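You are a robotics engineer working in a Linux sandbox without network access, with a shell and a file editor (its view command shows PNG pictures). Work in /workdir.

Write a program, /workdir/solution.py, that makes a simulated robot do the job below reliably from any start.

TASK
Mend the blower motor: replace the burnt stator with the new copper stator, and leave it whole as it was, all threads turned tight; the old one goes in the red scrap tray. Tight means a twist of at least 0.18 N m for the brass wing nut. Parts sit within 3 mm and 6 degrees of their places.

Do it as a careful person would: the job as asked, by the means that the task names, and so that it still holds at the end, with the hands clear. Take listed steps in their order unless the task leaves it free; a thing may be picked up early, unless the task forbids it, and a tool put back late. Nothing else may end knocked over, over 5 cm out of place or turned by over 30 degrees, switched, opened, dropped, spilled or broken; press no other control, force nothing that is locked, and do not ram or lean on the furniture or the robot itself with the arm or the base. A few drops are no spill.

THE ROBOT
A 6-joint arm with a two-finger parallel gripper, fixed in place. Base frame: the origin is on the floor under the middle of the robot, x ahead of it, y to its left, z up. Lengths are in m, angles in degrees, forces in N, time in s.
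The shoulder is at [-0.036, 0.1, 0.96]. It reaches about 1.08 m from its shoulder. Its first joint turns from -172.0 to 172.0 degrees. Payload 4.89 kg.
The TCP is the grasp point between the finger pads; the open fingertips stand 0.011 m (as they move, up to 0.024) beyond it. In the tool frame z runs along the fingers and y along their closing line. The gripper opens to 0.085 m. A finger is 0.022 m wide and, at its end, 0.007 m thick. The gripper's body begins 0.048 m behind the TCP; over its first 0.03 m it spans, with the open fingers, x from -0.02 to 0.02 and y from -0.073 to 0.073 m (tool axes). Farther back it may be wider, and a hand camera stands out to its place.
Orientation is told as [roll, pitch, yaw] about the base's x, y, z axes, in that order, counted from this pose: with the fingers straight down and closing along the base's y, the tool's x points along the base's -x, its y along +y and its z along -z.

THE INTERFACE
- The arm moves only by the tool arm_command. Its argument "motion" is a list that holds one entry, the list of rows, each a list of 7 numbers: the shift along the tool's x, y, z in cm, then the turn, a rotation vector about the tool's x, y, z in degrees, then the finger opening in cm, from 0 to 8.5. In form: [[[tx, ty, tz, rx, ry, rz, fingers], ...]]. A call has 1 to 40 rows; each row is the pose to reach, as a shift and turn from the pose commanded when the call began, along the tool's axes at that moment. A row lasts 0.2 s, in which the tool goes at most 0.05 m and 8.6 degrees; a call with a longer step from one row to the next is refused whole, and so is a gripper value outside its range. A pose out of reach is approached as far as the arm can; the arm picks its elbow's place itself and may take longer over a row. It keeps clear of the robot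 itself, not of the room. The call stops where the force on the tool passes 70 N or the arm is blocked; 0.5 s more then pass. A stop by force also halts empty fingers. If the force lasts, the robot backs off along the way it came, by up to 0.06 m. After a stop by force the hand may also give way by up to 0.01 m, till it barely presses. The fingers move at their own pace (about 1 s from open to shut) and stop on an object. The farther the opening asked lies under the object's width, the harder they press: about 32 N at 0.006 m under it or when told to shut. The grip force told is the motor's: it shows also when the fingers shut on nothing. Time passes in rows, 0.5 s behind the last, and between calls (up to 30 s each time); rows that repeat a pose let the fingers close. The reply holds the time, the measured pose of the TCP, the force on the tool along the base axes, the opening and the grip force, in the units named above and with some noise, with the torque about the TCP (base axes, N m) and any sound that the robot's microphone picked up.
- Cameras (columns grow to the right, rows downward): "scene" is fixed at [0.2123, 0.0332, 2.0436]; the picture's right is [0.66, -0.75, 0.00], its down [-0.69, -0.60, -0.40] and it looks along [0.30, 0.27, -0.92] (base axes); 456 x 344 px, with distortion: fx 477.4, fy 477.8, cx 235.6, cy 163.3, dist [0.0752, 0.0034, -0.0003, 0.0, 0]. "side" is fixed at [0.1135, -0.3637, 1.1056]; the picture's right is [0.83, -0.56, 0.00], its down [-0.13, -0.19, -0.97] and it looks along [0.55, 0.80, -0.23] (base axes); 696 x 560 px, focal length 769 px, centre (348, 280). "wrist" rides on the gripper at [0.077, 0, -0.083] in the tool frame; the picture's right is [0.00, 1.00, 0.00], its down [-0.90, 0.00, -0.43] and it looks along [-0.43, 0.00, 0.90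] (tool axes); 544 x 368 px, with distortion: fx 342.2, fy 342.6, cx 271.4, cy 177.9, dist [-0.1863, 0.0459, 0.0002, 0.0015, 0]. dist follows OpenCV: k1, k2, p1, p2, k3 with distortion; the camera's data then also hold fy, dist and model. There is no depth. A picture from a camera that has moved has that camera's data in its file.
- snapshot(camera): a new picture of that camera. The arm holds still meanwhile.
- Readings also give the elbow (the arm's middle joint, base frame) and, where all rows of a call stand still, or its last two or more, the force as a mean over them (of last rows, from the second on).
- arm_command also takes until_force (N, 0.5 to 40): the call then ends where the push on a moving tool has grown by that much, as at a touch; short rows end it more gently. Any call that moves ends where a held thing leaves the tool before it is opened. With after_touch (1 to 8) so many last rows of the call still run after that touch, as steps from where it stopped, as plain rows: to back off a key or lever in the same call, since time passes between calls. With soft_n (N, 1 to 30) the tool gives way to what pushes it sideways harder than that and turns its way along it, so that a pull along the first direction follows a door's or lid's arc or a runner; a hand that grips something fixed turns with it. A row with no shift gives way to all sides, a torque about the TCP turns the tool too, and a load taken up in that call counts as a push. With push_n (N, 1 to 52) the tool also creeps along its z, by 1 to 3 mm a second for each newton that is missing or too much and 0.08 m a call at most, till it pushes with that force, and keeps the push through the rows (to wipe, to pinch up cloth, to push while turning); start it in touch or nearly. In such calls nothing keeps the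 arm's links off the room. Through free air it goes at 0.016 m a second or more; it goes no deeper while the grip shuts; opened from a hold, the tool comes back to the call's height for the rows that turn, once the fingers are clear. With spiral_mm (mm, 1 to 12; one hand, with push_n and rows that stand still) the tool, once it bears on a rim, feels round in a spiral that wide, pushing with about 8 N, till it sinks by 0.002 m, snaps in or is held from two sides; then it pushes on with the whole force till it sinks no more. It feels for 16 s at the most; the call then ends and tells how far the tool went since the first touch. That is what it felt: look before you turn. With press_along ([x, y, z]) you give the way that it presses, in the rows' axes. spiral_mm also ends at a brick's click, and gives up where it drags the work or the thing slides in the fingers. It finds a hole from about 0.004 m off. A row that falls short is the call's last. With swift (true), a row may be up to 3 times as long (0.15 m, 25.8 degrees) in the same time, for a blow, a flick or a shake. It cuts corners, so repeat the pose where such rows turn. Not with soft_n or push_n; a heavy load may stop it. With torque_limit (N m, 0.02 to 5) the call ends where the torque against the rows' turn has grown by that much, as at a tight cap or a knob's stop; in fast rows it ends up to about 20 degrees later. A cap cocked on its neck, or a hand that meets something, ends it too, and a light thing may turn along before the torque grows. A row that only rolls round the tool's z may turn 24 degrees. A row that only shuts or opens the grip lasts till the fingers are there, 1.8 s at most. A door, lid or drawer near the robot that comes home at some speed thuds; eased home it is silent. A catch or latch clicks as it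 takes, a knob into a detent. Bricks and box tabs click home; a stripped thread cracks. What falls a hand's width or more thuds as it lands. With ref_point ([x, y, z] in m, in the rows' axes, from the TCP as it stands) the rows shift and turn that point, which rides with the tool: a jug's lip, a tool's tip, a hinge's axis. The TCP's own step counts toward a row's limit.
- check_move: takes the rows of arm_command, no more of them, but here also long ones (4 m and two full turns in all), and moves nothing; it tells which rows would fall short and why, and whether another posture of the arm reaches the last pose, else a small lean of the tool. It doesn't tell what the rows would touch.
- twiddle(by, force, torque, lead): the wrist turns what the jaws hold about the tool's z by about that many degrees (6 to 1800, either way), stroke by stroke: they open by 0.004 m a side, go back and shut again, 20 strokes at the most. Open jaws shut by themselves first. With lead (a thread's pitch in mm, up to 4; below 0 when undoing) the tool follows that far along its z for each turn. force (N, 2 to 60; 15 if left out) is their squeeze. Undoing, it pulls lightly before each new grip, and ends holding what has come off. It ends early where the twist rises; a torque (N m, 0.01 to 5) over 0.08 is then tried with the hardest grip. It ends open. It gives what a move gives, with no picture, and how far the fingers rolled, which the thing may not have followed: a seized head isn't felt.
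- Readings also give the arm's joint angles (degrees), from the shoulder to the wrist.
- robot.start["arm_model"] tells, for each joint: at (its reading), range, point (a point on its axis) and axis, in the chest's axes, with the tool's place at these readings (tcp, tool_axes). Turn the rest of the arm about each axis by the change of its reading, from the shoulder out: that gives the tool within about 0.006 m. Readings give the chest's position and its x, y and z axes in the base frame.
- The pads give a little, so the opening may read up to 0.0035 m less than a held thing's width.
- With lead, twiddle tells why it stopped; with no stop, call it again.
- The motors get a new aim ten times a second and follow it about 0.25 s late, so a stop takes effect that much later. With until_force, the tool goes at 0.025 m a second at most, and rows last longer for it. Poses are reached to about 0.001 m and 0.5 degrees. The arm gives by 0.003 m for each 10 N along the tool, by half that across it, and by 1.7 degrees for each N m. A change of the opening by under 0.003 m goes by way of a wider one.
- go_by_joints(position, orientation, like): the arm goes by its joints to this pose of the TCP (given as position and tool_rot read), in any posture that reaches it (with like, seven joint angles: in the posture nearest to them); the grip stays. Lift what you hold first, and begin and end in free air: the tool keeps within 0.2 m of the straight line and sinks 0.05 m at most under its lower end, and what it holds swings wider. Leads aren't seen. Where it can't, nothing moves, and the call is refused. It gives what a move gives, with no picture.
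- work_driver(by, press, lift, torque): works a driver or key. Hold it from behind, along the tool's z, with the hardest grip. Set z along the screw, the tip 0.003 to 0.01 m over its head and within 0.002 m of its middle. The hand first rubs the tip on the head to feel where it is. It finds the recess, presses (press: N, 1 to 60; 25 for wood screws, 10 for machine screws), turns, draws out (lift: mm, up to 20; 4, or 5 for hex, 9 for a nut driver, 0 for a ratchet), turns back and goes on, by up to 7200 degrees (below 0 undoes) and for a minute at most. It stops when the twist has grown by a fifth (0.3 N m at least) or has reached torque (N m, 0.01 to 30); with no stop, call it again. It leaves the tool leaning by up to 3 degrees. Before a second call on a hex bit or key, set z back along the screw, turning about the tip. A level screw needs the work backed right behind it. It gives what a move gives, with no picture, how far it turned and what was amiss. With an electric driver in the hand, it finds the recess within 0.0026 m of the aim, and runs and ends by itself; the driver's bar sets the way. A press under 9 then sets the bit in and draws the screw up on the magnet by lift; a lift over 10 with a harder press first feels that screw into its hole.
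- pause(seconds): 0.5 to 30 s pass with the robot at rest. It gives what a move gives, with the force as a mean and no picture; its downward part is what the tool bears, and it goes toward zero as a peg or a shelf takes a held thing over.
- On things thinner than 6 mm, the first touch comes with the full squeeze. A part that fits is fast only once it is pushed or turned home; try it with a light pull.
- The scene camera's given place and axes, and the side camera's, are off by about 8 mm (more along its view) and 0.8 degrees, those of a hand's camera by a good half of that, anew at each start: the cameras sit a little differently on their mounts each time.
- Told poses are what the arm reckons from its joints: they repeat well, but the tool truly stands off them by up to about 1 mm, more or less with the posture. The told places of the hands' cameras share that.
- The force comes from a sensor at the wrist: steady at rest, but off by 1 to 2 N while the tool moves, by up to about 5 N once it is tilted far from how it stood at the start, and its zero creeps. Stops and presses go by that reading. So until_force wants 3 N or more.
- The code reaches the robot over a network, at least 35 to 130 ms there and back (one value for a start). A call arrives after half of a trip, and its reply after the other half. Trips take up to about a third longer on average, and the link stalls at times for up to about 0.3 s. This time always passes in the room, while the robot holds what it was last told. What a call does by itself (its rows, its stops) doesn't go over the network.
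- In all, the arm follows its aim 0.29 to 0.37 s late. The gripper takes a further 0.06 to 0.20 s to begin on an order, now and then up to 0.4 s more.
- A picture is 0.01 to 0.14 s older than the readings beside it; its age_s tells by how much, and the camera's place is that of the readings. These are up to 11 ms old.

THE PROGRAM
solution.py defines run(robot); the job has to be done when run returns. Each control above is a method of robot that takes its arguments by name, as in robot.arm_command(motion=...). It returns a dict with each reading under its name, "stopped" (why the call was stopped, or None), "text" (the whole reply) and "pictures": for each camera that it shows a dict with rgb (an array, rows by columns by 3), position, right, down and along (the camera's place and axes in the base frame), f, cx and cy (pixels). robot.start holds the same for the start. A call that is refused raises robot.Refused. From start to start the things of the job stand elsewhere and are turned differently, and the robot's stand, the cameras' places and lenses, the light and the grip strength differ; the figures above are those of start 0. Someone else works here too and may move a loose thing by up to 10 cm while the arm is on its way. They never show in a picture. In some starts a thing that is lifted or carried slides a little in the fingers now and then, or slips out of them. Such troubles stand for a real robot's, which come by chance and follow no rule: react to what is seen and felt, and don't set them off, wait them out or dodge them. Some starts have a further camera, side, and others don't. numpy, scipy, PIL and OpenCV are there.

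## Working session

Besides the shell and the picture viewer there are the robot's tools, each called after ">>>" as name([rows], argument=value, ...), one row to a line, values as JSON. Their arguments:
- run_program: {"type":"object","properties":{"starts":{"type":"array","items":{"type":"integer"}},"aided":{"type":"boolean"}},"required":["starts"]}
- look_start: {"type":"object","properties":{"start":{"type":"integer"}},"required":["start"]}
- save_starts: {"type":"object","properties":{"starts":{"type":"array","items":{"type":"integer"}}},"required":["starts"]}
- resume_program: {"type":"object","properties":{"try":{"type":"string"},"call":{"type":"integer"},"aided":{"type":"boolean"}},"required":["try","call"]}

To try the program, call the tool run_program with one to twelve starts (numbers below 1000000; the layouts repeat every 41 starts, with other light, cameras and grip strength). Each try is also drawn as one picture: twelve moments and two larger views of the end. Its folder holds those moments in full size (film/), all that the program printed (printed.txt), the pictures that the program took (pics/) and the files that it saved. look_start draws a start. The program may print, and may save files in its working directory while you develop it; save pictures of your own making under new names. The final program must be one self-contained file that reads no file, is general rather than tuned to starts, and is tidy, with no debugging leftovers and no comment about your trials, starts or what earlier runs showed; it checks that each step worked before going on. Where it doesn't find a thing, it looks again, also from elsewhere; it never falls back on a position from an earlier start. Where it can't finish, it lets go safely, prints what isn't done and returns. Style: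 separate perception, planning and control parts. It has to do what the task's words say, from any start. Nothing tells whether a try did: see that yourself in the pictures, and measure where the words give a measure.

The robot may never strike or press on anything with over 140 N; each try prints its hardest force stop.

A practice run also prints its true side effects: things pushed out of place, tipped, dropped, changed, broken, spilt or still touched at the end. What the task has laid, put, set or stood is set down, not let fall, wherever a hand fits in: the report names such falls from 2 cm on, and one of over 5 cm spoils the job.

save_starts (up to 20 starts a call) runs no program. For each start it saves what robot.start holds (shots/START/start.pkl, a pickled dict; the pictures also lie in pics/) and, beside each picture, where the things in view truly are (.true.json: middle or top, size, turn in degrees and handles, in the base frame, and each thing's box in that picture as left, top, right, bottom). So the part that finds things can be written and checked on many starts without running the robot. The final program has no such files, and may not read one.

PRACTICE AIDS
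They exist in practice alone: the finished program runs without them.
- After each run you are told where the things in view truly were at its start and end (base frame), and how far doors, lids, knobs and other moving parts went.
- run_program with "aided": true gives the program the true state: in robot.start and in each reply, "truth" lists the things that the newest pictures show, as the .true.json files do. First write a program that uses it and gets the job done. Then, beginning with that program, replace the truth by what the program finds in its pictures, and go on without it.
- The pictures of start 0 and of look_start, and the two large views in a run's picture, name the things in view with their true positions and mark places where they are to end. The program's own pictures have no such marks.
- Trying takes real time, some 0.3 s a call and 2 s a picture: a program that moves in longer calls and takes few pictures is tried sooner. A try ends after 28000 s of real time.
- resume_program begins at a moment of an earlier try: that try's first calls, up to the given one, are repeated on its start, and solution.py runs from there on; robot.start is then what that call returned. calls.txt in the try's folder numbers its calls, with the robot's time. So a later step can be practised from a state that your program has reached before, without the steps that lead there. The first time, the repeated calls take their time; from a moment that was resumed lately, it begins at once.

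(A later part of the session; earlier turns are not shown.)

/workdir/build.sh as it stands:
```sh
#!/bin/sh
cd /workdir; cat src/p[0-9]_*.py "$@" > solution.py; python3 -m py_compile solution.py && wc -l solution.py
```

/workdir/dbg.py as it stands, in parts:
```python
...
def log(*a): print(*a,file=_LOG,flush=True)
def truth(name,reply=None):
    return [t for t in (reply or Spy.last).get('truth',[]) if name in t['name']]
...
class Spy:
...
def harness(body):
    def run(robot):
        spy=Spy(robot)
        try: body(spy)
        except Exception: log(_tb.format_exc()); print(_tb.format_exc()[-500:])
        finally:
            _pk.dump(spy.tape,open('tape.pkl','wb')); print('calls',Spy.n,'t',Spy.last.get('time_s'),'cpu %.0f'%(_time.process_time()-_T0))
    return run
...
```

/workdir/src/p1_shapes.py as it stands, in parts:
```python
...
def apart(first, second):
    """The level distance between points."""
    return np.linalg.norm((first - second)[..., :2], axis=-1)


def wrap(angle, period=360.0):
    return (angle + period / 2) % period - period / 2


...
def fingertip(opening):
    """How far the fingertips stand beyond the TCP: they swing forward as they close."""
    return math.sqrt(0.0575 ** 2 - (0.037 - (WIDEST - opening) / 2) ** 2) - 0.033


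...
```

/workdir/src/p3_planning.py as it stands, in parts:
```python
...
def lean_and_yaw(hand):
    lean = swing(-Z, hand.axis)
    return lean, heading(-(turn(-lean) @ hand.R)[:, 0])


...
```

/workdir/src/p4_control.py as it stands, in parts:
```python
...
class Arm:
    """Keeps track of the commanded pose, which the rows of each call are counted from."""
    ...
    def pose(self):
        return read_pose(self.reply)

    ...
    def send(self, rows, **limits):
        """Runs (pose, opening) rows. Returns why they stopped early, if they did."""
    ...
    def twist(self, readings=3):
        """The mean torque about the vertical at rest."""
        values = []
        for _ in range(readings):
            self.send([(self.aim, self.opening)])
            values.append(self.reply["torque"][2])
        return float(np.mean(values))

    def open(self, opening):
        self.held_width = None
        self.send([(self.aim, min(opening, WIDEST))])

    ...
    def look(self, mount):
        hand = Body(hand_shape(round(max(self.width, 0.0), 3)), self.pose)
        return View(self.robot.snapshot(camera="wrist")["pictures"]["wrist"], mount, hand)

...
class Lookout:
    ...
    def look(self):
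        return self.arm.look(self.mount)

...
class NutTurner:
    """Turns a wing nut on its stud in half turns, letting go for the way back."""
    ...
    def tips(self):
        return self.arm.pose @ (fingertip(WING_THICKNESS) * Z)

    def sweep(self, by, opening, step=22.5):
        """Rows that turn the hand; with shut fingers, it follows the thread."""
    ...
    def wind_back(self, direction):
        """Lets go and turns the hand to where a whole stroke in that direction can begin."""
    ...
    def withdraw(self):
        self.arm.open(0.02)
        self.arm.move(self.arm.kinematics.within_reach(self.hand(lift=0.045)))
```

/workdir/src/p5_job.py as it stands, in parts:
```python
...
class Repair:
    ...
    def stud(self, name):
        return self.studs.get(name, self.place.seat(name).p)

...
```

```bash
cd /workdir && awk '/STEP take_nut_off right/,/STEP take_nut_off left/' runs/019_start5/log.txt | cut -c1-150 | sed 's/take_nut_off.//; s/_p\.//' | head -48;  awk '/STEP fit_nut left/,0' runs/019_start0/log.txt | grep -v 'snap\|FIND\|JUDGE\|look_at.go\|tighten.twist\|pick' | cut -c1-135 | sed 's/fit_nut.//; s/do_up.//' | awk '/^TWIST/{printf " => %s",$2; next}{printf "\n%s",$0}' | tail -32
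```

```text
STEP right nut call 15
  16 t29 go.move 12  0.3339 -0.7292 0.9089 | 0.1 0.0 -0.3 F -0.1 0.0 0.2 Tz -0.01 w 0.0087 0.1  
  17 t31 move 4  0.3342 -0.729 0.8725 | 0.0 0.0 -0.3 F 0.1 0.3 0.7 Tz 0.02 w 0.0087 0.0  
  18 t34 find_hub.feel 10 until=3 0.3342 -0.7296 0.8627 | 0.0 0.0 -0.3 F 0.2 -0.1 0.7 Tz 0.01 w 0.0087 0.1 stopped in row 10: the force o
  19 t35 find_hub.force 2  0.3342 -0.7296 0.8627 | 0.0 0.0 -0.3 F 0.35 0.04 0.21 Tz 0.01 w 0.0087 0.1  
  20 t36 find_hub.move 2  0.3341 -0.7294 0.8639 | 0.0 0.0 -0.3 F 0.3 0.3 0.3 Tz -0.01 w 0.0087 0.1  
HUB -0.63
CAL 6 [1.0261 0.5301 0.396 ] -0.06265286849588847 0 [ 0.0013  0.0004  0.0064 -0.2451 -0.1728 -0.1054]
  21 t41 undo.wind_back 12  0.3344 -0.7299 0.8632 | -0.1 0.0 -180.0 F 0.29 -0.7 0.16 Tz 0.02 w 0.0042 37.4  
  22 t44 undo 9  0.333 -0.7298 0.8649 | -0.3 -0.1 0.4 F -2.8 -1.4 2.6 Tz -0.01 w 0.003 32.9  
  23 t48 undo.wind_back 12  0.3341 -0.7297 0.864 | 0.3 -0.2 179.9 F 0.39 -1.35 0.0 Tz -0.03 w 0.003 33.8  
  24 t51 undo 9  0.3332 -0.7298 0.8648 | -0.2 0.0 0.2 F -3.0 -1.7 0.1 Tz -0.04 w 0.003 33.6  
  25 t56 undo.wind_back 12  0.3337 -0.7298 0.8644 | 0.2 -0.3 -179.9 F 0.15 -1.55 0.08 Tz 0.01 w 0.003 32.9  
  26 t58 undo 9  0.3336 -0.7297 0.8649 | -0.3 0.0 0.2 F -0.3 -2.4 0.2 Tz -0.04 w 0.003 33.2  
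  27 t63 undo.wind_back 12  0.3337 -0.73 0.8646 | -0.1 -0.1 179.9 F 0.44 -1.26 0.01 Tz -0.03 w 0.003 33.2  
  28 t66 undo 9  0.3333 -0.7299 0.865 | -0.2 -0.1 -0.2 F 0.6 -2.8 0.3 Tz -0.02 w 0.003 33.6  
  29 t70 undo.wind_back 12  0.3339 -0.7299 0.8649 | 0.0 0.1 179.6 F 0.47 -1.47 0.13 Tz 0.0 w 0.003 33.3  
  30 t73 undo 9  0.333 -0.7297 0.8654 | -0.1 -0.1 0.1 F -0.7 -3.3 0.1 Tz -0.02 w 0.003 32.9  
  31 t78 undo.wind_back 12  0.3343 -0.7299 0.8658 | 0.1 0.2 179.8 F 0.5 -1.04 0.0 Tz 0.0 w 0.003 33.4  
  32 t80 undo 9  0.333 -0.73 0.866 | -0.2 0.1 -0.1 F -3.2 -1.8 0.2 Tz -0.01 w 0.003 33.7  
  33 t86 undo.wind_back 12  0.3343 -0.7299 0.8659 | 0.1 0.1 -179.9 F 0.55 -1.38 -0.18 Tz 0.01 w 0.003 33.6  
  34 t88 undo 9  0.333 -0.73 0.8667 | -0.3 0.1 0.0 F -3.7 -1.8 -0.2 Tz -0.03 w 0.003 32.6  
  35 t94 undo.wind_back 12  0.3338 -0.7299 0.8666 | 0.0 0.2 179.7 F 0.41 -1.01 0.11 Tz -0.01 w 0.003 33.5  
  36 t96 undo 9  0.333 -0.7299 0.8669 | -0.1 0.0 0.2 F -3.1 -1.2 -0.2 Tz -0.04 w 0.003 33.9  
  37 t101 undo.wind_back 12  0.3342 -0.7299 0.8672 | 0.4 -0.2 179.8 F 0.48 -1.32 0.1 Tz 0.01 w 0.003 32.9  
  38 t103 undo 9  0.3332 -0.7298 0.8676 | -0.2 -0.1 0.0 F -0.4 -3.3 0.1 Tz -0.04 w 0.003 33.2  
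  39 t108 undo.wind_back 12  0.3342 -0.7299 0.8674 | 0.1 0.0 179.8 F 0.52 -1.44 0.13 Tz 0.02 w 0.003 32.9  
  40 t110 undo 9  0.3328 -0.7299 0.8679 | -0.3 0.0 -0.1 F -3.0 -1.6 0.0 Tz -0.02 w 0.003 33.4  
  41 t112 undo.is_held_down.force 2  0.3328 -0.7299 0.8679 | -0.3 0.1 -0.1 F -3.0 -1.85 0.06 Tz -0.03 w 0.003 33.3  
  42 t113 undo.is_held_down.move 2  0.3328 -0.7299 0.8679 | -0.2 0.1 -0.1 F -2.6 -2.3 -4.0 Tz -0.03 w 0.003 33.6  
  43 t114 undo.is_held_down.force 2  0.3328 -0.7299 0.8679 | -0.2 0.1 -0.1 F -2.74 -2.35 -3.84 Tz -0.02 w 0.003 33.9  
  44 t115 undo.is_held_down.move 2  0.3328 -0.7299 0.8679 | -0.2 0.1 -0.1 F -3.0 -1.3 0.2 Tz -0.02 w 0.003 33.8  
  45 t120 undo.wind_back 12  0.3343 -0.7298 0.868 | 0.2 -0.1 179.7 F 0.62 -1.21 -0.13 Tz 0.02 w 0.003 33.3  
  46 t122 undo 9  0.3331 -0.73 0.8683 | -0.1 0.0 0.2 F -3.2 -1.6 0.0 Tz -0.04 w 0.003 33.1  
  47 t124 undo.is_held_down.force 2  0.3331 -0.73 0.8683 | -0.1 0.0 0.2 F -2.9 -1.57 -0.03 Tz -0.04 w 0.003 33.5  
  48 t125 undo.is_held_down.move 2  0.3331 -0.73 0.8683 | -0.1 0.0 0.2 F -2.7 -2.3 -3.8 Tz -0.03 w 0.003 33.2  
  49 t126 undo.is_held_down.force 2  0.3331 -0.73 0.8683 | -0.1 0.0 0.2 F -2.69 -2.36 -3.86 Tz -0.03 w 0.003 33.1  
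  50 t127 undo.is_held_down.move 2  0.3331 -0.73 0.8683 | -0.1 0.0 0.3 F -2.8 -1.2 -0.1 Tz -0.03 w 0.003 33.3  
  51 t132 undo.wind_back 12  0.3344 -0.7298 0.8683 | 0.3 -0.1 179.7 F 0.46 -1.22 0.17 Tz 0.02 w 0.003 33.2  
  52 t134 undo 9  0.3328 -0.73 0.8687 | -0.2 -0.1 -0.2 F -3.8 -1.7 0.0 Tz -0.02 w 0.003 33.7  
  53 t135 undo.is_held_down.force 2  0.3328 -0.73 0.8687 | -0.3 0.0 0.1 F -3.03 -0.87 -0.27 Tz -0.02 w 0.003 33.0  
  54 t136 undo.is_held_down.move 2  0.3329 -0.73 0.8687 | -0.3 0.0 0.1 F -3.0 -1.6 -4.0 Tz -0.02 w 0.003 33.7  
  55 t138 undo.is_held_down.force 2  0.3329 -0.73 0.8687 | -0.2 0.0 0.1 F -2.8 -1.8 -3.89 Tz -0.04 w 0.003 33.0  
  56 t139 undo.is_held_down.move 2  0.3329 -0.73 0.8687 | -0.3 0.0 0.1 F -2.9 -0.7 0.0 Tz -0.02 w 0.003 34.0  
  57 t144 undo.wind_back 12  0.3341 -0.7298 0.8684 | 0.1 0.0 179.7 F 0.62 -1.02 0.1 Tz 0.0 w 0.003 33.8  
  58 t146 undo 9  0.3333 -0.7294 0.8685 | -0.3 0.0 0.3 F -1.0 -2.5 0.1 Tz 0.01 w 0.003 33.2  
  59 t147 undo.is_held_down.force 2  0.3333 -0.7293 0.8685 | -0.3 0.0 0.3 F -0.85 -2.28 -0.17 Tz 0.01 w 0.003 33.9  
  60 t148 undo.is_held_down.move 2  0.3335 -0.7291 0.8711 | -0.3 0.0 0.2 F -0.6 -2.7 -0.7 Tz 0.02 w 0.003 33.4  
  607 t1033 tighten 2  0.6797 0.4768 0.8633 | 0.0 -0.4 16.4 F 0.8 -0.5 2.7 Tz 0.06 w 0.0032 27.4   => 0.030
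  611 t1040 stroke_down.wind_back 12  0.6796 0.4769 0.8627 | 0.0 0.0 -163.5 F 0.88 -1.01 0.48 Tz -0.01 w 0.0036 31.9  
  612 t1041 stroke_down 21 torqu=0.13 0.6795 0.4768 0.8633 | -0.1 0.0 -167.0 F 0.5 -0.4 0.6 Tz -0.15 w 0.0032 27.9 stoppe
  613 t1043 tighten.open 1  0.6795 0.4768 0.8633 | -0.1 0.0 -166.5 F 0.64 -0.76 0.2 Tz 0.0 w 0.01 0.1   => -0.007
  618 t1048 tighten.open 1  0.6795 0.4768 0.8633 | -0.1 0.0 -166.5 F 0.29 -0.53 0.66 Tz -0.02 w 0.0032 27.8   => 0.027
  622 t1052 tighten 2  0.6795 0.4768 0.8634 | -0.1 0.0 -171.0 F 0.6 -0.4 3.2 Tz 0.1 w 0.0032 27.2   => 0.057
  626 t1056 tighten 2  0.6795 0.4768 0.8634 | -0.1 0.0 -176.0 F 1.3 -0.3 3.1 Tz 0.09 w 0.0032 27.0   => 0.067
  630 t1059 tighten 2  0.6795 0.4768 0.8634 | -0.1 0.0 178.8 F 1.1 0.1 3.4 Tz 0.11 w 0.0032 27.7   => 0.060
  634 t1063 tighten 2  0.6795 0.4768 0.8634 | -0.1 0.0 174.0 F 1.0 -0.3 3.3 Tz 0.09 w 0.0032 27.8   => 0.043
  638 t1067 tighten 2  0.6795 0.4768 0.8634 | -0.2 0.0 168.8 F 1.0 -0.1 3.0 Tz 0.1 w 0.0032 27.6   => 0.077
  642 t1071 tighten 2  0.6795 0.4768 0.8634 | -0.2 0.0 164.0 F 0.6 0.3 3.0 Tz 0.16 w 0.0032 27.5   => 0.083
  646 t1075 tighten 2  0.6795 0.4769 0.8634 | -0.2 0.0 159.0 F 1.1 -0.6 3.4 Tz 0.16 w 0.0032 27.9   => 0.090
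  650 t1078 tighten 2  0.6795 0.4769 0.8634 | -0.2 -0.1 154.0 F 1.0 0.3 3.7 Tz 0.13 w 0.0032 28.0   => 0.087
  654 t1082 tighten 2  0.6795 0.477 0.8634 | 0.1 0.0 149.1 F 0.2 0.7 3.6 Tz 0.13 w 0.0032 27.6   => 0.060
  658 t1086 stroke_down.wind_back 2  0.6795 0.477 0.8634 | 0.1 0.0 148.9 F 0.63 0.81 3.57 Tz 0.03 w 0.0032 27.0  
  659 t1087 stroke_down 21 torqu=0.13 0.6795 0.477 0.8634 | 0.1 -0.1 146.1 F 1.3 -0.5 1.2 Tz -0.18 w 0.0032 27.5 stopped 
  660 t1089 tighten.open 1  0.6795 0.477 0.8634 | 0.1 -0.1 146.4 F 0.82 -0.06 0.15 Tz -0.01 w 0.01 0.1   => -0.010
  665 t1094 tighten.open 1  0.6795 0.477 0.8634 | 0.1 -0.1 146.4 F 0.8 -0.12 -0.03 Tz -0.04 w 0.0032 27.8   => -0.053
  669 t1098 tighten 2  0.6795 0.477 0.8634 | 0.0 -0.1 142.0 F 1.2 -0.6 3.4 Tz 0.19 w 0.0032 27.3   => 0.090
  673 t1101 tighten 2  0.6795 0.477 0.8634 | 0.0 -0.1 136.8 F 1.6 0.1 2.8 Tz 0.08 w 0.0032 27.5   => 0.070
  677 t1105 tighten 2  0.6796 0.477 0.8634 | -0.1 -0.2 131.7 F 0.4 -0.6 3.6 Tz 0.16 w 0.0032 28.0   => 0.073
  681 t1109 tighten 2  0.6795 0.477 0.8634 | -0.1 -0.1 127.1 F 0.8 0.3 2.8 Tz 0.17 w 0.0032 27.2   => 0.117
  685 t1113 tighten 2  0.6795 0.477 0.8634 | -0.1 -0.1 121.8 F 0.6 -0.5 3.8 Tz 0.16 w 0.0032 27.9   => 0.090
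  689 t1117 tighten 2  0.6795 0.4771 0.8634 | -0.2 0.0 116.8 F 0.9 -0.1 3.5 Tz 0.16 w 0.0032 27.4   => 0.097
  693 t1120 tighten 2  0.6795 0.4772 0.8634 | -0.2 0.1 112.1 F 0.4 -0.2 3.4 Tz 0.17 w 0.0032 27.4   => 0.120
  697 t1124 tighten 2  0.6795 0.4772 0.8634 | -0.2 0.1 107.1 F 0.6 0.3 3.0 Tz 0.18 w 0.0032 27.5   => 0.117
  701 t1128 tighten 2  0.6796 0.4772 0.8634 | -0.3 0.1 102.0 F 0.9 0.1 3.7 Tz 0.19 w 0.0036 27.3   => 0.107
  705 t1132 tighten 2  0.6796 0.4772 0.8634 | -0.3 0.1 97.0 F 1.5 0.3 3.2 Tz 0.21 w 0.0036 27.9   => 0.110
  709 t1136 tighten 2  0.6796 0.4773 0.8634 | -0.3 0.2 92.0 F 0.9 0.5 3.4 Tz 0.19 w 0.0036 28.1   => 0.117
  713 t1140 tighten 2  0.6797 0.4772 0.8634 | -0.1 0.1 87.1 F 1.4 -0.5 4.0 Tz 0.43 w 0.0036 27.0   => 0.393
  717 t1144 withdraw.open 1  0.68 0.4772 0.8624 | -0.1 0.1 86.6 F 0.97 -0.24 1.71 Tz 0.0 w 0.0201 0.0  
  718 t1145 withdraw.move 4  0.68 0.4771 0.9075 | -0.1 0.1 86.6 F 1.4 -0.4 0.2 Tz 0.0 w 0.0201 0.1  
```

```bash
cd /workdir && awk '/STEP fit_nut left/,0' runs/019_start0/log.txt | grep 'stroke_down [0-9]' | cut -c1-140 | head -16; awk '/STEP fit_nut left/,0' runs/019_start5/log.txt | grep 'stroke_down [0-9]' | cut -c1-140 | head -22; grep 'twist' runs/017_start0/log.txt | cut -c1-130 | head -24; sed -n 440,446p runs/019_start0/calls.txt | cut -c1-150
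```

```text
  433 t797 fit_nut.do_up.stroke_down 9 torqu=0.2 0.6797 0.4767 0.8671 | 0.3 -0.1 -92.6 F 0.5 -0.1 3.1 Tz 0.04 w 0.0032 27.6  
  435 t804 fit_nut.do_up.stroke_down 9 torqu=0.2 0.68 0.4769 0.8659 | -0.1 0.0 -92.2 F 0.9 -0.9 0.2 Tz 0.02 w 0.0032 27.3  
  441 t816 fit_nut.do_up.stroke_down 9 torqu=0.2 0.6797 0.4765 0.8655 | 0.3 0.0 -92.2 F -0.1 -0.8 0.1 Tz 0.03 w 0.0032 27.8  
  443 t823 fit_nut.do_up.stroke_down 9 torqu=0.2 0.6798 0.4768 0.8653 | 0.1 -0.1 -92.1 F 0.6 0.0 0.1 Tz 0.02 w 0.0032 28.1  
  445 t830 fit_nut.do_up.stroke_down 9 torqu=0.2 0.6798 0.4767 0.865 | 0.1 -0.2 -92.2 F 0.6 -0.2 0.4 Tz 0.03 w 0.0032 27.3  
  447 t838 fit_nut.do_up.stroke_down 9 torqu=0.2 0.6799 0.4767 0.8645 | -0.1 -0.2 -92.0 F 0.4 -0.5 -0.1 Tz 0.08 w 0.0032 27.5  
  449 t845 fit_nut.do_up.stroke_down 9 torqu=0.2 0.6799 0.4769 0.8637 | 0.1 -0.2 -92.1 F 0.5 -0.6 0.7 Tz 0.06 w 0.0032 28.0  
  451 t853 fit_nut.do_up.stroke_down 9 torqu=0.2 0.6799 0.4767 0.8636 | 0.0 -0.1 -92.2 F 1.1 -0.8 0.2 Tz 0.05 w 0.0032 27.5  
  453 t861 fit_nut.do_up.stroke_down 9 torqu=0.2 0.6799 0.477 0.8634 | 0.0 -0.1 -92.1 F 0.8 -0.6 0.7 Tz 0.05 w 0.0032 27.4  
  455 t872 fit_nut.do_up.stroke_down 21 torqu=0.13 0.6799 0.4768 0.8634 | 0.0 0.0 -92.1 F 0.3 -0.2 2.6 Tz 0.05 w 0.0032 27.5  
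  457 t878 fit_nut.do_up.stroke_down 21 torqu=0.13 0.6799 0.4768 0.8634 | 0.1 -0.1 71.3 F 1.1 -0.1 -0.4 Tz -0.06 w 0.0032 27.6 stopped in ro
  488 t911 fit_nut.do_up.stroke_down 21 torqu=0.13 0.6798 0.477 0.8634 | 0.0 0.1 -23.1 F 1.4 -0.1 1.4 Tz -0.1 w 0.0032 27.5 stopped in row 9
  519 t945 fit_nut.do_up.stroke_down 21 torqu=0.13 0.6798 0.4769 0.8633 | -0.2 0.1 121.0 F 0.8 -0.4 1.7 Tz -0.11 w 0.0032 28.2 stopped in ro
  550 t977 fit_nut.do_up.stroke_down 21 torqu=0.13 0.6799 0.4769 0.8633 | -0.1 0.0 73.4 F 1.3 -0.4 1.5 Tz -0.12 w 0.0032 27.7 stopped in row
  581 t1007 fit_nut.do_up.stroke_down 21 torqu=0.13 0.6798 0.4768 0.8633 | -0.1 -0.2 40.9 F 1.1 -0.5 1.6 Tz -0.13 w 0.0032 27.9 stopped in r
  612 t1041 fit_nut.do_up.stroke_down 21 torqu=0.13 0.6795 0.4768 0.8633 | -0.1 0.0 -167.0 F 0.5 -0.4 0.6 Tz -0.15 w 0.0032 27.9 stopped in 
  427 t789 fit_nut.do_up.stroke_down 9 torqu=0.2 0.4268 -0.7295 0.8685 | 0.2 -0.1 167.5 F -2.1 1.5 0.0 Tz 0.08 w 0.003 33.3  
  429 t798 fit_nut.do_up.stroke_down 9 torqu=0.2 0.4272 -0.7297 0.8683 | 0.0 0.0 167.7 F -2.4 1.8 -0.6 Tz 0.1 w 0.003 33.2  
  435 t811 fit_nut.do_up.stroke_down 9 torqu=0.2 0.4275 -0.7297 0.8676 | 0.0 0.0 167.8 F 1.2 -0.5 0.0 Tz 0.1 w 0.003 32.8  
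  437 t820 fit_nut.do_up.stroke_down 9 torqu=0.2 0.4277 -0.7298 0.8676 | 0.0 0.0 167.7 F -0.1 0.5 0.3 Tz 0.0 w 0.003 33.1  
  439 t829 fit_nut.do_up.stroke_down 9 torqu=0.2 0.4274 -0.73 0.8666 | -0.1 0.0 167.9 F -0.8 0.0 -0.4 Tz 0.1 w 0.003 33.5  
  441 t837 fit_nut.do_up.stroke_down 9 torqu=0.2 0.4275 -0.7298 0.8665 | 0.0 0.0 -103.8 F 0.4 -0.1 -0.1 Tz -0.2 w 0.003 33.6 stopped in row 
  472 t873 fit_nut.do_up.stroke_down 9 torqu=0.2 0.4273 -0.7301 0.8677 | 0.1 0.0 46.4 F 0.6 0.2 -0.5 Tz -0.21 w 0.003 33.3 stopped in row 2:
  503 t906 fit_nut.do_up.stroke_down 9 torqu=0.2 0.4275 -0.7298 0.8667 | -0.1 -0.2 -15.1 F 2.1 -0.5 1.1 Tz -0.24 w 0.003 33.4 stopped in row
  538 t942 fit_nut.do_up.stroke_down 9 torqu=0.2 0.4277 -0.7297 0.8665 | 0.0 -0.1 -91.0 F 1.7 -0.3 -0.3 Tz -0.19 w 0.003 33.2 stopped in row
  569 t977 fit_nut.do_up.stroke_down 21 torqu=0.13 0.4277 -0.7299 0.8667 | 0.0 -0.2 62.8 F 0.7 -1.1 -0.5 Tz -0.23 w 0.003 33.1 stopped in ro
  600 t1008 fit_nut.do_up.stroke_down 21 torqu=0.13 0.4276 -0.7299 0.8666 | -0.1 -0.2 37.0 F 1.3 -0.3 -0.2 Tz -0.23 w 0.003 33.6 stopped in 
  635 t1044 fit_nut.do_up.stroke_down 21 torqu=0.13 0.4275 -0.73 0.8664 | 0.2 -0.3 7.0 F 1.3 -0.1 0.2 Tz -0.21 w 0.003 33.7 stopped in row 2
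  666 t1075 fit_nut.do_up.stroke_down 21 torqu=0.13 0.4274 -0.7299 0.8663 | -0.1 -0.3 -19.5 F 0.1 0.0 -0.3 Tz -0.17 w 0.003 33.6 stopped in 
  697 t1106 fit_nut.do_up.stroke_down 21 torqu=0.13 0.4274 -0.7298 0.8663 | -0.1 -0.3 -46.0 F 0.1 0.7 -0.1 Tz -0.23 w 0.003 33.1 stopped in 
  748 t1161 fit_nut.do_up.stroke_down 21 torqu=0.13 0.4276 -0.7303 0.8666 | 0.0 0.1 83.6 F 0.5 -0.4 -0.6 Tz -0.08 w 0.003 33.7 stopped in ro
  779 t1200 fit_nut.do_up.stroke_down 21 torqu=0.13 0.4277 -0.7298 0.8661 | 0.0 0.1 -120.8 F 0.4 0.3 -0.4 Tz 0.03 w 0.003 33.6  
  781 t1206 fit_nut.do_up.stroke_down 21 torqu=0.13 0.4276 -0.7301 0.8663 | 0.1 -0.2 41.1 F 0.1 0.7 0.2 Tz -0.09 w 0.003 33.8 stopped in row
  812 t1240 fit_nut.do_up.stroke_down 21 torqu=0.13 0.4274 -0.7299 0.8661 | 0.1 -0.2 -44.3 F 0.0 0.6 0.1 Tz -0.09 w 0.003 33.3 stopped in ro
  843 t1274 fit_nut.do_up.stroke_down 20 torqu=0.13 0.4276 -0.73 0.8659 | 0.0 0.2 -132.6 F 0.0 -0.1 -0.1 Tz -0.11 w 0.003 33.8 stopped in ro
  874 t1309 fit_nut.do_up.stroke_down 21 torqu=0.13 0.4276 -0.73 0.8652 | 0.2 0.1 17.7 F 0.5 0.4 -0.6 Tz -0.12 w 0.003 32.9 stopped in row 3
twist -81.5 -0.06 [([0.68, 0.477, 0.837], -90.0), ([0.68, 0.383, 0.838], -82.0)]
twist -84.5 0.08333333333333333 [([0.68, 0.477, 0.837], -90.0), ([0.68, 0.383, 0.838], -84.0)]
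twist -87.5 0.12666666666666668 [([0.68, 0.477, 0.837], -90.0), ([0.68, 0.383, 0.838], -87.0)]
twist -90.5 0.14666666666666667 [([0.68, 0.477, 0.837], -90.0), ([0.68, 0.383, 0.837], -90.0)]
twist -93.5 0.20000000000000004 [([0.68, 0.477, 0.837], -90.0), ([0.68, 0.383, 0.837], -93.0)]
twist -96.5 0.18333333333333335 [([0.68, 0.477, 0.837], -90.0), ([0.68, 0.383, 0.837], -95.0)]
twist -99.5 0.22999999999999998 [([0.68, 0.477, 0.837], -90.0), ([0.68, 0.383, 0.837], -98.0)]
twist -102.5 0.24333333333333332 [([0.68, 0.477, 0.837], -90.0), ([0.68, 0.383, 0.837], -101.0)]
twist -105.5 0.25 [([0.68, 0.477, 0.837], -90.0), ([0.68, 0.383, 0.837], -104.0)]
twist -108.5 0.54 [([0.68, 0.477, 0.837], -90.0), ([0.68, 0.383, 0.837], -105.0)]
open twist -0.013333333333333334
twist -82.6 -0.06333333333333334 [([0.68, 0.477, 0.838], -83.0), ([0.68, 0.383, 0.837], -105.0)]
twist -85.6 0.09333333333333334 [([0.68, 0.477, 0.838], -85.0), ([0.68, 0.383, 0.837], -105.0)]
twist -88.6 0.12666666666666668 [([0.68, 0.477, 0.838], -88.0), ([0.68, 0.383, 0.837], -105.0)]
twist -91.6 0.15333333333333332 [([0.68, 0.477, 0.837], -91.0), ([0.68, 0.383, 0.837], -105.0)]
twist -94.6 0.19000000000000003 [([0.68, 0.477, 0.837], -94.0), ([0.68, 0.383, 0.837], -105.0)]
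twist -97.6 0.23666666666666666 [([0.68, 0.477, 0.837], -96.0), ([0.68, 0.383, 0.837], -105.0)]
open twist -0.02
440 813.2 s arm_command
441 815.7 s arm_command
442 820.6 s arm_command
443 823.1 s arm_command
444 827.6 s arm_command
445 830.1 s arm_command
446 835.1 s arm_command
```

```bash
cd /workdir && awk '/STEP fit_nut left/,0' runs/019_start5/log.txt | grep 'tighten 2' | awk '{printf "%s:%s ",$11,$17}' | fold -w 200; echo; awk '/STEP fit_nut left/,0' runs/019_start5/log.txt | sed -n '20,40p' | cut -c1-200
cat > exC.py <<'EOF'


def body(robot):
    arm=Arm(robot); tips=arm.pose@(fingertip(0.0032)*Z); Spy.tag='x'; arm.look(np.zeros(6))
    def nut(): return min(truth('nut'),key=lambda t:apart(np.array(t['centre']),tips))
    zoff=0.0004 if tips[1]<0 else -0.0004
    T=NutTurner(arm,[*tips[:2],0.829+zoff],lean_and_yaw(arm.pose)[1]); T.yaw=T.ahead+wrap(lean_and_yaw(arm.pose)[1]-T.ahead)
    T.height=max(0.0113,tips[2]-T.stud[2]+0.001); total=0
    for k in range(9):
        T.wind_back(-1)
        for j in range(30):
            T.height=max(T.height,0.0114)
            if k<(4 if tips[1]<0 else 2) and j%3: continue
            by=18 if k<(4 if tips[1]<0 else 2) else 6
            arm.send(T.sweep(-by,0,6)[:-1]); total+=by; n=nut()
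            log('TQ',total,arm.reply['torque'],arm.reply['wrist_force'],arm.width,n['centre'][2],n['yaw'],n['tilt'],arm.reply.get('sound'))
            if arm.reply['torque'][2]>0.75 or arm.reply.get('sound'): break
        else: continue
        break
    for j in range(3): log('rest',arm.twist(1))
    T.withdraw()
run=harness(body)
EOF
./build.sh dbg.py exC.py
```

```text
-108.2:0.07 -112.9:0.1 -117.8:0.12 -122.9:0.07 -128.1:0.13 42.2:0.11 37.1:0.13 32.3:0.11 27.3:0.11 22.0:0.12 -19.6:0.13 -24.3:0.16 -29.2:0.09 -34.3:0.09 -39.3:0.11 -44.4:0.09 -95.1:0.12 -100.1:0.11 -1
05.1:0.12 -110.1:0.11 -115.3:0.14 58.5:0.17 53.3:0.14 48.4:0.11 43.4:0.1 38.6:0.14 33.1:0.12 28.1:0.15 23.0:0.12 17.9:0.13 12.9:0.15 7.9:0.12 2.3:0.15 -2.6:0.15 -7.3:0.14 -12.5:0.13 -17.5:0.12 -23.4:0
.11 -28.7:0.12 -33.9:0.13 -38.5:0.12 -43.6:0.14 -49.8:0.17 -54.9:0.11 -60.0:0.18 -65.1:0.13 -69.8:0.13 -74.9:0.15 -80.2:0.15 -84.8:0.11 -89.9:0.15 -95.0:0.12 79.1:0.09 74.1:0.06 69.3:0.09 64.2:0.03 59
.0:0.05 36.6:0.05 31.9:0.05 26.8:0.04 21.6:0.04 16.8:0.03 -48.9:-0.01 -54.0:0.06 -58.9:0.05 -64.2:0.08 -69.0:0.07 -137.1:0.09 -142.0:0.09 -147.0:0.07 -151.8:0.1 -157.1:0.07 12.9:0.05 8.3:0.08 3.2:0.07
 -2.1:0.05 -6.8:0.05 
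  418 t773 _p.fit_nut.feel 13 until=3 0.4279 -0.7292 0.8749 | -0.1 -0.1 -12.1 F -0.3 -0.1 0.8 Tz -0.01 w 0.003 33.5 stopped in row 8: the force on the tool changed by as much as was asked; the command
  419 t776 _p.fit_nut.feel_round 3 push_=6 spira=4 0.4265 -0.7293 0.8695 | -0.2 0.2 -12.1 F -1.03 0.16 3.71 Tz -0.01 w 0.003 33.8 stopped in row 3: it sank and bears again, or is held from two sides; 
SPIRAL 5.4 [230.0, -110.0] the tool went since the first touch: [-0.0012, -0.0001, -0.0053] chest position: [-0.0002, -0.0001, 0.9602] chest axes: [[1.0, 0.0, 0.0], [0.0, 1.0, 0.0], [0.0, 0.0, 1.0]] s
  420 t778 _p.fit_nut.feel 5 until=3 0.4265 -0.7293 0.8696 | -0.3 0.1 -12.1 F 0.3 -0.5 0.1 Tz 0.01 w 0.003 33.4 stopped in row 4: the force on the tool changed by as much as was asked; the commanded p
  421 t779 _p.fit_nut.open 1  0.4265 -0.7293 0.8696 | -0.3 0.1 -12.6 F 0.53 -0.15 -0.17 Tz 0.0 w 0.0099 0.0  
  422 t780 _p.fit_nut.move 2  0.4276 -0.7299 0.8706 | -0.3 0.2 -12.6 F 0.4 -0.2 -0.5 Tz 0.0 w 0.0099 0.0  
  423 t782 fit_nut.find_hub.feel 6 until=3 0.4272 -0.7298 0.8683 | -0.3 0.1 -12.6 F 0.9 0.4 1.0 Tz 0.02 w 0.0042 0.5 stopped in row 5: the force on the tool changed by as much as was asked; the comman
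  424 t783 fit_nut.find_hub.force 2  0.4271 -0.73 0.8683 | -0.3 0.1 -12.6 F 0.23 -0.67 2.26 Tz 0.0 w 0.0084 0.0  
  425 t784 fit_nut.find_hub.move 2  0.4281 -0.7306 0.8695 | -0.2 0.2 -12.6 F 0.6 -0.3 -0.4 Tz 0.01 w 0.0084 0.1  
HUB 6.22
  426 t786 do_up.stroke_down.wind_back 2  0.4282 -0.7307 0.8696 | -0.3 0.2 -12.6 F 0.7 0.1 2.5 Tz -0.01 w 0.003 33.3  
  427 t789 fit_nut.do_up.stroke_down 9 torqu=0.2 0.4268 -0.7295 0.8685 | 0.2 -0.1 167.5 F -2.1 1.5 0.0 Tz 0.08 w 0.003 33.3  
  428 t794 do_up.stroke_down.wind_back 12  0.4279 -0.7299 0.8687 | -0.1 -0.1 -12.4 F 0.49 0.35 -0.06 Tz -0.04 w 0.003 33.5  
  429 t798 fit_nut.do_up.stroke_down 9 torqu=0.2 0.4272 -0.7297 0.8683 | 0.0 0.0 167.7 F -2.4 1.8 -0.6 Tz 0.1 w 0.003 33.2  
  430 t799 do_up.is_held_down.force 2  0.4272 -0.7297 0.8683 | -0.1 -0.1 167.5 F -2.43 1.74 -0.29 Tz 0.06 w 0.003 33.3  
  431 t800 do_up.is_held_down.move 2  0.4272 -0.7297 0.8683 | -0.1 -0.1 167.5 F -2.0 0.8 -4.0 Tz 0.05 w 0.003 33.4  
  432 t801 do_up.is_held_down.force 2  0.4272 -0.7297 0.8683 | -0.1 -0.1 167.5 F -2.19 0.77 -4.04 Tz 0.05 w 0.003 33.2  
  433 t802 do_up.is_held_down.move 2  0.4272 -0.7297 0.8683 | -0.1 -0.1 167.5 F -2.3 1.8 -0.2 Tz 0.04 w 0.003 33.3  
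  434 t807 do_up.stroke_down.wind_back 12  0.4277 -0.7299 0.868 | 0.1 -0.3 -12.4 F 0.34 0.59 -0.08 Tz 0.0 w 0.003 33.4  
  435 t811 fit_nut.do_up.stroke_down 9 torqu=0.2 0.4275 -0.7297 0.8676 | 0.0 0.0 167.8 F 1.2 -0.5 0.0 Tz 0.1 w 0.003 32.8  
  436 t816 do_up.stroke_down.wind_back 12  0.4275 -0.7298 0.8679 | 0.1 -0.3 -12.3 F 0.45 -0.01 -0.37 Tz 0.03 w 0.003 33.6  
1778 solution.py
```

>>> resume_program(try="runs/019_start0", call=449, aided=true)

```text
start 0: the program ran to its end; ended at 845 s after 0 calls; force stops 0; side effects: motor nut is still touched; picture: runs/020_start0/film.png
truly, at the start (base frame, m): new copper stator middle [0.73, 0.301, 0.754], turned -39.0 degrees; motor rotor middle [0.68, 0.43, 0.818], turned -90.0 degrees; motor end shield middle [0.68, 0.43, 0.821], turned -90.0 degrees; brass wing nut middle [0.68, 0.477, 0.837], turned -90.0 degrees; brass wing nut middle [0.68, 0.383, 0.837], turned -90.0 degrees; burnt stator middle [0.68, 0.43, 0.797], turned -90.0 degrees; motor scrap top [0.59, 0.155, 0.739], turned -94.0 degrees
truly, at the end (base frame, m): new copper stator middle [0.68, 0.43, 0.797], turned 14.0 degrees; motor rotor middle [0.68, 0.429, 0.818], turned -88.0 degrees; motor end shield middle [0.68, 0.429, 0.822], turned -90.0 degrees; brass wing nut middle [0.68, 0.477, 0.839], turned 88.0 degrees; brass wing nut middle [0.68, 0.383, 0.837], turned 112.0 degrees; burnt stator middle [0.593, 0.155, 0.758], turned -124.0 degrees; motor scrap top [0.59, 0.155, 0.739], turned -94.0 degrees; rotor block middle [0.765, 0.595, 0.747], turned -90.0 degrees; blower motor leaflet middle [0.938, 0.429, 0.868], turned -92.0 degrees; red scrap tray middle [0.59, 0.155, 0.749], turned -94.0 degrees
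~~^^^^^
  File "solution.py", line 1760, in body
    arm=Arm(robot); tips=arm.pose@(fingertip(0.0032)*Z); Spy.tag='x'; arm.look(np.zeros(6))
  File "solution.py", line 1108, in __init__
    self.kinematics = Kinematics(robot.start)
                      ~~~~~~~~~~^^^^^^^^^^^^^
  File "solution.py", line 810, in __init__
    self.camera = read_pose(start).inverse @ View(start["pictures"]["wrist"]).pose
                                                  ~~~~~~~~~~~~~~~~~^^^^^^^^^
KeyError: 'wrist'

calls 0 t 845.2 cpu 1
```

```bash
cd /workdir && python3 - <<'EOF'
s=open('dbg.py').read()
s=s.replace("        spy=Spy(robot)\n","        spy=Spy(robot)\n        if 'wrist' not in spy.start.get('pictures',{}): spy.start=dict(spy.start,pictures=robot.snapshot(camera='wrist')['pictures'])\n")
open('dbg.py','w').write(s)
s=open('exC.py').read()
s=s.replace("    zoff=","    log(truth('shield'),truth('rotor'),truth('copper'),truth('nut')); robot.snapshot(camera='side')\n    zoff=")
s=s.replace("n['tilt'],arm.reply.get('sound'))","n['tilt'],[(t['centre'],t['tilt']) for t in truth('shield')],arm.reply.get('sound'))")
open('exC.py','w').write(s)
EOF
./build.sh dbg.py exC.py
```

```text
1780 solution.py
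```

>>> resume_program(try="runs/019_start0", call=449, aided=true)

```text
start 0: the program ran to its end; ended at 992 s after 126 calls; force stops 0; side effects: none; picture: runs/021_start0/film.png
truly, at the start (base frame, m): new copper stator middle [0.73, 0.301, 0.754], turned -39.0 degrees; motor rotor middle [0.68, 0.43, 0.818], turned -90.0 degrees; motor end shield middle [0.68, 0.43, 0.821], turned -90.0 degrees; brass wing nut middle [0.68, 0.477, 0.837], turned -90.0 degrees; brass wing nut middle [0.68, 0.383, 0.837], turned -90.0 degrees; burnt stator middle [0.68, 0.43, 0.797], turned -90.0 degrees; motor scrap top [0.59, 0.155, 0.739], turned -94.0 degrees
truly, at the end (base frame, m): new copper stator middle [0.68, 0.43, 0.797], turned 14.0 degrees; motor rotor middle [0.68, 0.43, 0.818], turned -88.0 degrees; motor end shield middle [0.681, 0.43, 0.821], turned -90.0 degrees; brass wing nut middle [0.68, 0.477, 0.837], turned -92.0 degrees; brass wing nut middle [0.68, 0.383, 0.837], turned 113.0 degrees; burnt stator middle [0.593, 0.155, 0.758], turned -124.0 degrees; motor scrap top [0.59, 0.155, 0.739], turned -94.0 degrees; rotor block middle [0.765, 0.595, 0.747], turned -90.0 degrees; blower motor leaflet middle [0.938, 0.429, 0.868], turned -92.0 degrees; red scrap tray middle [0.59, 0.155, 0.749], turned -94.0 degrees
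calls 125 t 991.7 cpu 1
```

```bash
cd /workdir && sed -n 2p runs/021_start0/log.txt | cut -c1-900; grep '^TQ\|^rest' runs/021_start0/log.txt | awk 'NR%2==0 || NR>80' | cut -c1-140; ls runs/021_start0/pics
```

```text
[{'name': 'motor end shield', 'centre': [0.68, 0.429, 0.822], 'size': [0.114, 0.081, 0.039], 'yaw': -90.0, 'tilt': 1, 'foot_top_z': [0.801, 0.843]}] [{'name': 'motor rotor', 'centre': [0.68, 0.429, 0.818], 'size': [0.043, 0.043, 0.102], 'yaw': -88.0, 'tilt': 1, 'foot_top_z': [0.767, 0.869]}, {'name': 'rotor block', 'centre': [0.765, 0.595, 0.747], 'size': [0.068, 0.068, 0.024], 'yaw': -90.0, 'tilt': 0, 'foot_top_z': [0.735, 0.759]}] [{'name': 'new copper stator', 'centre': [0.68, 0.43, 0.797], 'size': [0.073, 0.073, 0.038], 'yaw': 14.0, 'tilt': 0, 'foot_top_z': [0.778, 0.816]}] [{'name': 'brass wing nut', 'centre': [0.68, 0.477, 0.839], 'size': [0.03, 0.013, 0.017], 'yaw': 88.0, 'tilt': 0, 'foot_top_z': [0.831, 0.848]}, {'name': 'brass wing nut', 'centre': [0.68, 0.383, 0.837], 'size': [0.03, 0.013, 0.017], 'yaw': 112.0, 'tilt': 0, 'foot_top_z': [0.829, 0.846]}]
TQ 36 [0.0, -0.05, 0.09] [-0.1, -0.4, 0.4] 0.0032 0.839 52.0 0 [([0.68, 0.429, 0.822], 1)] None
TQ 72 [0.07, 0.03, 0.03] [0.4, -1.5, 0.3] 0.0032 0.839 16.0 0 [([0.681, 0.429, 0.822], 1)] None
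TQ 108 [0.04, 0.16, 0.04] [0.7, -0.5, -0.1] 0.0032 0.839 -20.0 0 [([0.681, 0.429, 0.822], 1)] None
TQ 144 [0.0, 0.13, 0.05] [2.9, -2.5, -0.2] 0.0032 0.839 -56.0 0 [([0.681, 0.429, 0.822], 1)] None
TQ 180 [0.06, 0.08, 0.05] [0.4, -0.8, -0.6] 0.0032 0.839 -92.0 0 [([0.681, 0.429, 0.822], 1)] None
TQ 216 [0.1, 0.22, 0.04] [1.2, -1.1, 0.5] 0.0032 0.839 -128.0 0 [([0.681, 0.429, 0.822], 1)] None
TQ 252 [0.09, -0.14, 0.02] [-0.4, -0.5, 0.2] 0.0032 0.839 -164.0 0 [([0.681, 0.429, 0.822], 1)] None
TQ 288 [0.07, 0.06, 0.08] [-0.1, -0.6, 0.4] 0.0032 0.839 160.0 0 [([0.681, 0.429, 0.822], 1)] None
TQ 324 [0.07, 0.17, 0.07] [1.1, -0.8, -0.1] 0.0032 0.839 124.0 0 [([0.681, 0.429, 0.822], 1)] None
TQ 360 [0.05, 0.14, 0.07] [0.9, -0.4, 0.6] 0.0032 0.839 88.0 0 [([0.681, 0.429, 0.822], 1)] None
TQ 372 [-0.07, 0.13, 0.04] [1.1, -0.2, 0.0] 0.0032 0.839 76.0 0 [([0.681, 0.429, 0.822], 1)] None
TQ 384 [0.0, 0.16, 0.05] [1.2, -0.3, -0.2] 0.0032 0.839 64.0 0 [([0.681, 0.429, 0.822], 1)] None
TQ 396 [0.0, 0.12, 0.06] [1.1, 0.1, -0.2] 0.0032 0.839 52.0 0 [([0.681, 0.429, 0.822], 1)] None
TQ 408 [-0.05, 0.13, 0.03] [1.1, -0.1, -0.5] 0.0032 0.839 40.0 0 [([0.681, 0.429, 0.822], 1)] None
TQ 420 [0.13, 0.15, 0.06] [1.7, -0.8, 0.3] 0.0032 0.839 28.0 0 [([0.681, 0.429, 0.822], 1)] None
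TQ 432 [0.07, 0.15, 0.06] [1.1, -0.7, 0.1] 0.0032 0.839 16.0 0 [([0.681, 0.429, 0.822], 1)] None
TQ 444 [0.04, 0.03, 0.03] [0.3, -1.0, 0.2] 0.0032 0.838 4.0 0 [([0.681, 0.429, 0.822], 1)] None
TQ 456 [0.11, 0.18, 0.01] [0.8, -1.2, -3.6] 0.0032 0.838 -8.0 0 [([0.681, 0.429, 0.822], 1)] None
TQ 468 [-0.04, 0.03, 0.07] [-0.6, -0.5, -2.9] 0.0032 0.838 -20.0 0 [([0.681, 0.429, 0.822], 1)] None
TQ 480 [-0.05, 0.11, 0.04] [-0.2, -0.5, -3.0] 0.0032 0.838 -32.0 0 [([0.681, 0.429, 0.822], 1)] None
TQ 492 [-0.07, 0.05, 0.03] [0.8, -1.2, -3.8] 0.0032 0.838 -44.0 0 [([0.681, 0.429, 0.822], 1)] None
TQ 504 [-0.06, -0.02, 0.06] [0.0, -0.3, -3.6] 0.0032 0.838 -56.0 0 [([0.681, 0.429, 0.822], 1)] None
TQ 516 [0.01, 0.06, 0.05] [0.4, -1.4, -3.6] 0.0032 0.838 -68.0 0 [([0.681, 0.429, 0.822], 1)] None
TQ 528 [0.03, 0.15, 0.06] [0.2, -0.6, -3.4] 0.0032 0.838 -80.0 0 [([0.681, 0.429, 0.822], 1)] None
TQ 540 [-0.04, 0.12, 0.08] [0.7, -0.3, -4.1] 0.0032 0.838 -92.0 0 [([0.681, 0.429, 0.822], 1)] None
TQ 552 [0.0, 0.01, 0.04] [-0.2, -0.2, 2.4] 0.0032 0.838 -104.0 0 [([0.681, 0.429, 0.822], 1)] None
TQ 564 [-0.02, 0.15, 0.07] [0.4, -0.2, 3.5] 0.0032 0.838 -116.0 0 [([0.681, 0.429, 0.822], 1)] None
TQ 576 [0.08, 0.1, 0.06] [0.6, -0.4, 2.8] 0.0032 0.838 -128.0 0 [([0.681, 0.429, 0.822], 1)] None
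TQ 588 [0.17, 0.15, 0.03] [0.6, -1.4, 3.8] 0.0032 0.838 -140.0 0 [([0.681, 0.429, 0.822], 1)] None
TQ 600 [0.0, 0.23, 0.07] [1.1, -0.6, 3.8] 0.0032 0.838 -152.0 0 [([0.681, 0.429, 0.822], 0)] None
TQ 612 [0.1, 0.1, 0.06] [1.5, -0.6, 2.6] 0.0032 0.838 -164.0 0 [([0.681, 0.429, 0.822], 0)] None
TQ 624 [-0.01, 0.17, 0.03] [1.4, 0.2, 3.4] 0.0032 0.838 -176.0 0 [([0.681, 0.429, 0.822], 0)] None
TQ 636 [0.08, 0.09, 0.07] [1.4, -0.3, 0.2] 0.0032 0.838 172.0 0 [([0.681, 0.429, 0.822], 0)] None
TQ 648 [0.09, 0.06, 0.06] [0.3, -0.9, 0.7] 0.0032 0.838 160.0 0 [([0.681, 0.43, 0.822], 0)] None
TQ 660 [0.01, 0.05, 0.1] [0.4, -0.5, 0.5] 0.0032 0.838 148.0 0 [([0.681, 0.43, 0.822], 0)] None
TQ 672 [-0.02, 0.07, 0.08] [0.5, 0.2, 0.0] 0.0032 0.838 136.0 0 [([0.681, 0.43, 0.822], 0)] None
TQ 684 [0.04, 0.05, 0.12] [0.1, -0.2, 0.3] 0.0032 0.838 124.0 0 [([0.681, 0.43, 0.822], 0)] None
TQ 696 [0.07, 0.23, 0.12] [1.8, -0.9, -0.1] 0.0032 0.838 112.0 0 [([0.681, 0.43, 0.822], 0)] None
TQ 708 [0.05, 0.16, 0.12] [1.3, -0.9, 0.5] 0.0032 0.838 100.0 0 [([0.681, 0.43, 0.822], 0)] None
TQ 720 [-0.02, 0.04, 0.11] [0.3, -0.1, 0.1] 0.0032 0.838 88.0 0 [([0.681, 0.43, 0.822], 0)] None
TQ 726 [0.08, 0.08, 0.13] [0.8, -1.0, -0.2] 0.0032 0.838 82.0 0 [([0.681, 0.43, 0.822], 0)] None
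TQ 732 [0.06, 0.11, 0.11] [0.8, -0.8, -0.2] 0.0032 0.838 76.0 0 [([0.681, 0.43, 0.822], 0)] None
TQ 738 [0.11, 0.08, 0.1] [1.2, 0.2, 0.6] 0.0032 0.838 70.0 0 [([0.681, 0.43, 0.822], 0)] None
TQ 744 [0.02, 0.05, 0.09] [0.4, -0.3, 0.3] 0.0032 0.838 64.0 0 [([0.681, 0.43, 0.822], 0)] None
TQ 750 [0.04, 0.11, 0.09] [1.2, -0.4, 0.1] 0.0032 0.838 58.0 0 [([0.681, 0.43, 0.822], 0)] None
TQ 756 [-0.04, 0.05, 0.11] [0.3, -0.4, 0.1] 0.0032 0.838 52.0 0 [([0.681, 0.43, 0.822], 0)] None
TQ 762 [0.06, 0.11, 0.09] [1.2, -0.5, 0.3] 0.0032 0.838 46.0 0 [([0.681, 0.43, 0.822], 0)] None
TQ 768 [0.01, 0.13, 0.11] [3.0, 1.5, 0.5] 0.0032 0.838 40.0 0 [([0.681, 0.43, 0.822], 0)] None
TQ 774 [-0.06, 0.0, 0.12] [0.6, -0.6, -0.3] 0.0032 0.838 34.0 0 [([0.681, 0.43, 0.822], 0)] None
TQ 780 [-0.02, 0.02, 0.09] [0.2, -0.5, 0.6] 0.0032 0.838 28.0 0 [([0.681, 0.43, 0.822], 0)] None
TQ 786 [0.06, 0.06, 0.12] [-0.1, -1.2, 0.7] 0.0032 0.838 22.0 0 [([0.681, 0.43, 0.822], 0)] None
TQ 792 [0.07, 0.01, 0.12] [0.2, -1.0, 0.0] 0.0032 0.838 16.0 0 [([0.681, 0.43, 0.822], 0)] None
TQ 798 [0.03, 0.0, 0.12] [0.3, -0.5, 1.1] 0.0032 0.838 10.0 0 [([0.681, 0.43, 0.822], 0)] None
TQ 804 [-0.03, 0.04, 0.15] [1.0, 0.2, 0.0] 0.0032 0.838 4.0 0 [([0.681, 0.43, 0.822], 0)] None
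TQ 810 [-0.02, 0.02, 0.15] [0.0, -0.7, 0.2] 0.0032 0.838 -2.0 0 [([0.681, 0.43, 0.822], 0)] None
TQ 816 [-0.01, 0.1, 0.14] [0.6, -0.4, 1.2] 0.0032 0.838 -8.0 0 [([0.681, 0.43, 0.822], 0)] None
TQ 822 [0.1, 0.05, 0.17] [0.3, -0.5, -0.3] 0.0032 0.838 -13.0 0 [([0.681, 0.43, 0.822], 0)] None
TQ 828 [0.06, 0.06, 0.15] [0.5, -1.0, 0.5] 0.0032 0.838 -20.0 0 [([0.681, 0.43, 0.822], 0)] None
TQ 834 [0.07, 0.25, 0.18] [1.4, -0.6, 0.9] 0.0032 0.838 -25.0 0 [([0.681, 0.43, 0.822], 0)] None
TQ 840 [0.12, -0.01, 0.16] [0.5, -1.5, 0.9] 0.0032 0.838 -31.0 0 [([0.681, 0.43, 0.822], 0)] None
TQ 846 [0.03, 0.12, 0.17] [0.0, -0.4, 0.5] 0.0032 0.838 -37.0 0 [([0.681, 0.43, 0.822], 0)] None
TQ 852 [0.19, 0.06, 0.14] [-0.2, -1.0, 0.0] 0.0032 0.838 -43.0 0 [([0.681, 0.43, 0.822], 0)] None
TQ 858 [0.0, 0.05, 0.17] [0.4, -0.9, -0.1] 0.0032 0.838 -49.0 0 [([0.681, 0.43, 0.821], 0)] None
TQ 864 [0.04, 0.12, 0.23] [1.3, -1.1, 0.7] 0.0032 0.838 -55.0 0 [([0.681, 0.43, 0.821], 0)] None
TQ 870 [0.07, 0.08, 0.23] [1.0, -1.3, 0.0] 0.0032 0.838 -61.0 0 [([0.681, 0.43, 0.821], 0)] None
TQ 876 [-0.03, 0.02, 0.22] [0.7, -0.8, 0.3] 0.0032 0.838 -67.0 0 [([0.681, 0.43, 0.821], 0)] None
TQ 882 [0.12, 0.19, 0.23] [1.1, -1.3, 0.5] 0.0032 0.838 -73.0 0 [([0.681, 0.43, 0.821], 0)] None
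TQ 888 [0.02, 0.08, 0.25] [0.2, -0.9, 0.8] 0.0032 0.838 -79.0 0 [([0.681, 0.43, 0.821], 0)] None
TQ 894 [-0.07, 0.07, 0.23] [0.5, -0.4, 0.1] 0.0032 0.838 -85.0 0 [([0.681, 0.43, 0.821], 0)] None
TQ 900 [0.09, 0.01, 0.24] [0.5, -1.1, 0.9] 0.0036 0.838 -91.0 0 [([0.681, 0.43, 0.821], 0)] None
TQ 906 [0.09, 0.08, 0.73] [1.0, -1.1, 0.1] 0.0053 0.837 -92.0 0 [([0.681, 0.43, 0.821], 0)] None
TQ 912 [0.07, 0.07, 0.8] [0.7, -0.1, -0.1] 0.0077 0.837 -92.0 0 [([0.681, 0.43, 0.821], 0)] None
rest 0.77
rest 0.78
rest 0.75
503_wrist.json
503_wrist.png
504_wrist.json
504_wrist.png
505_side.json
505_side.png
```

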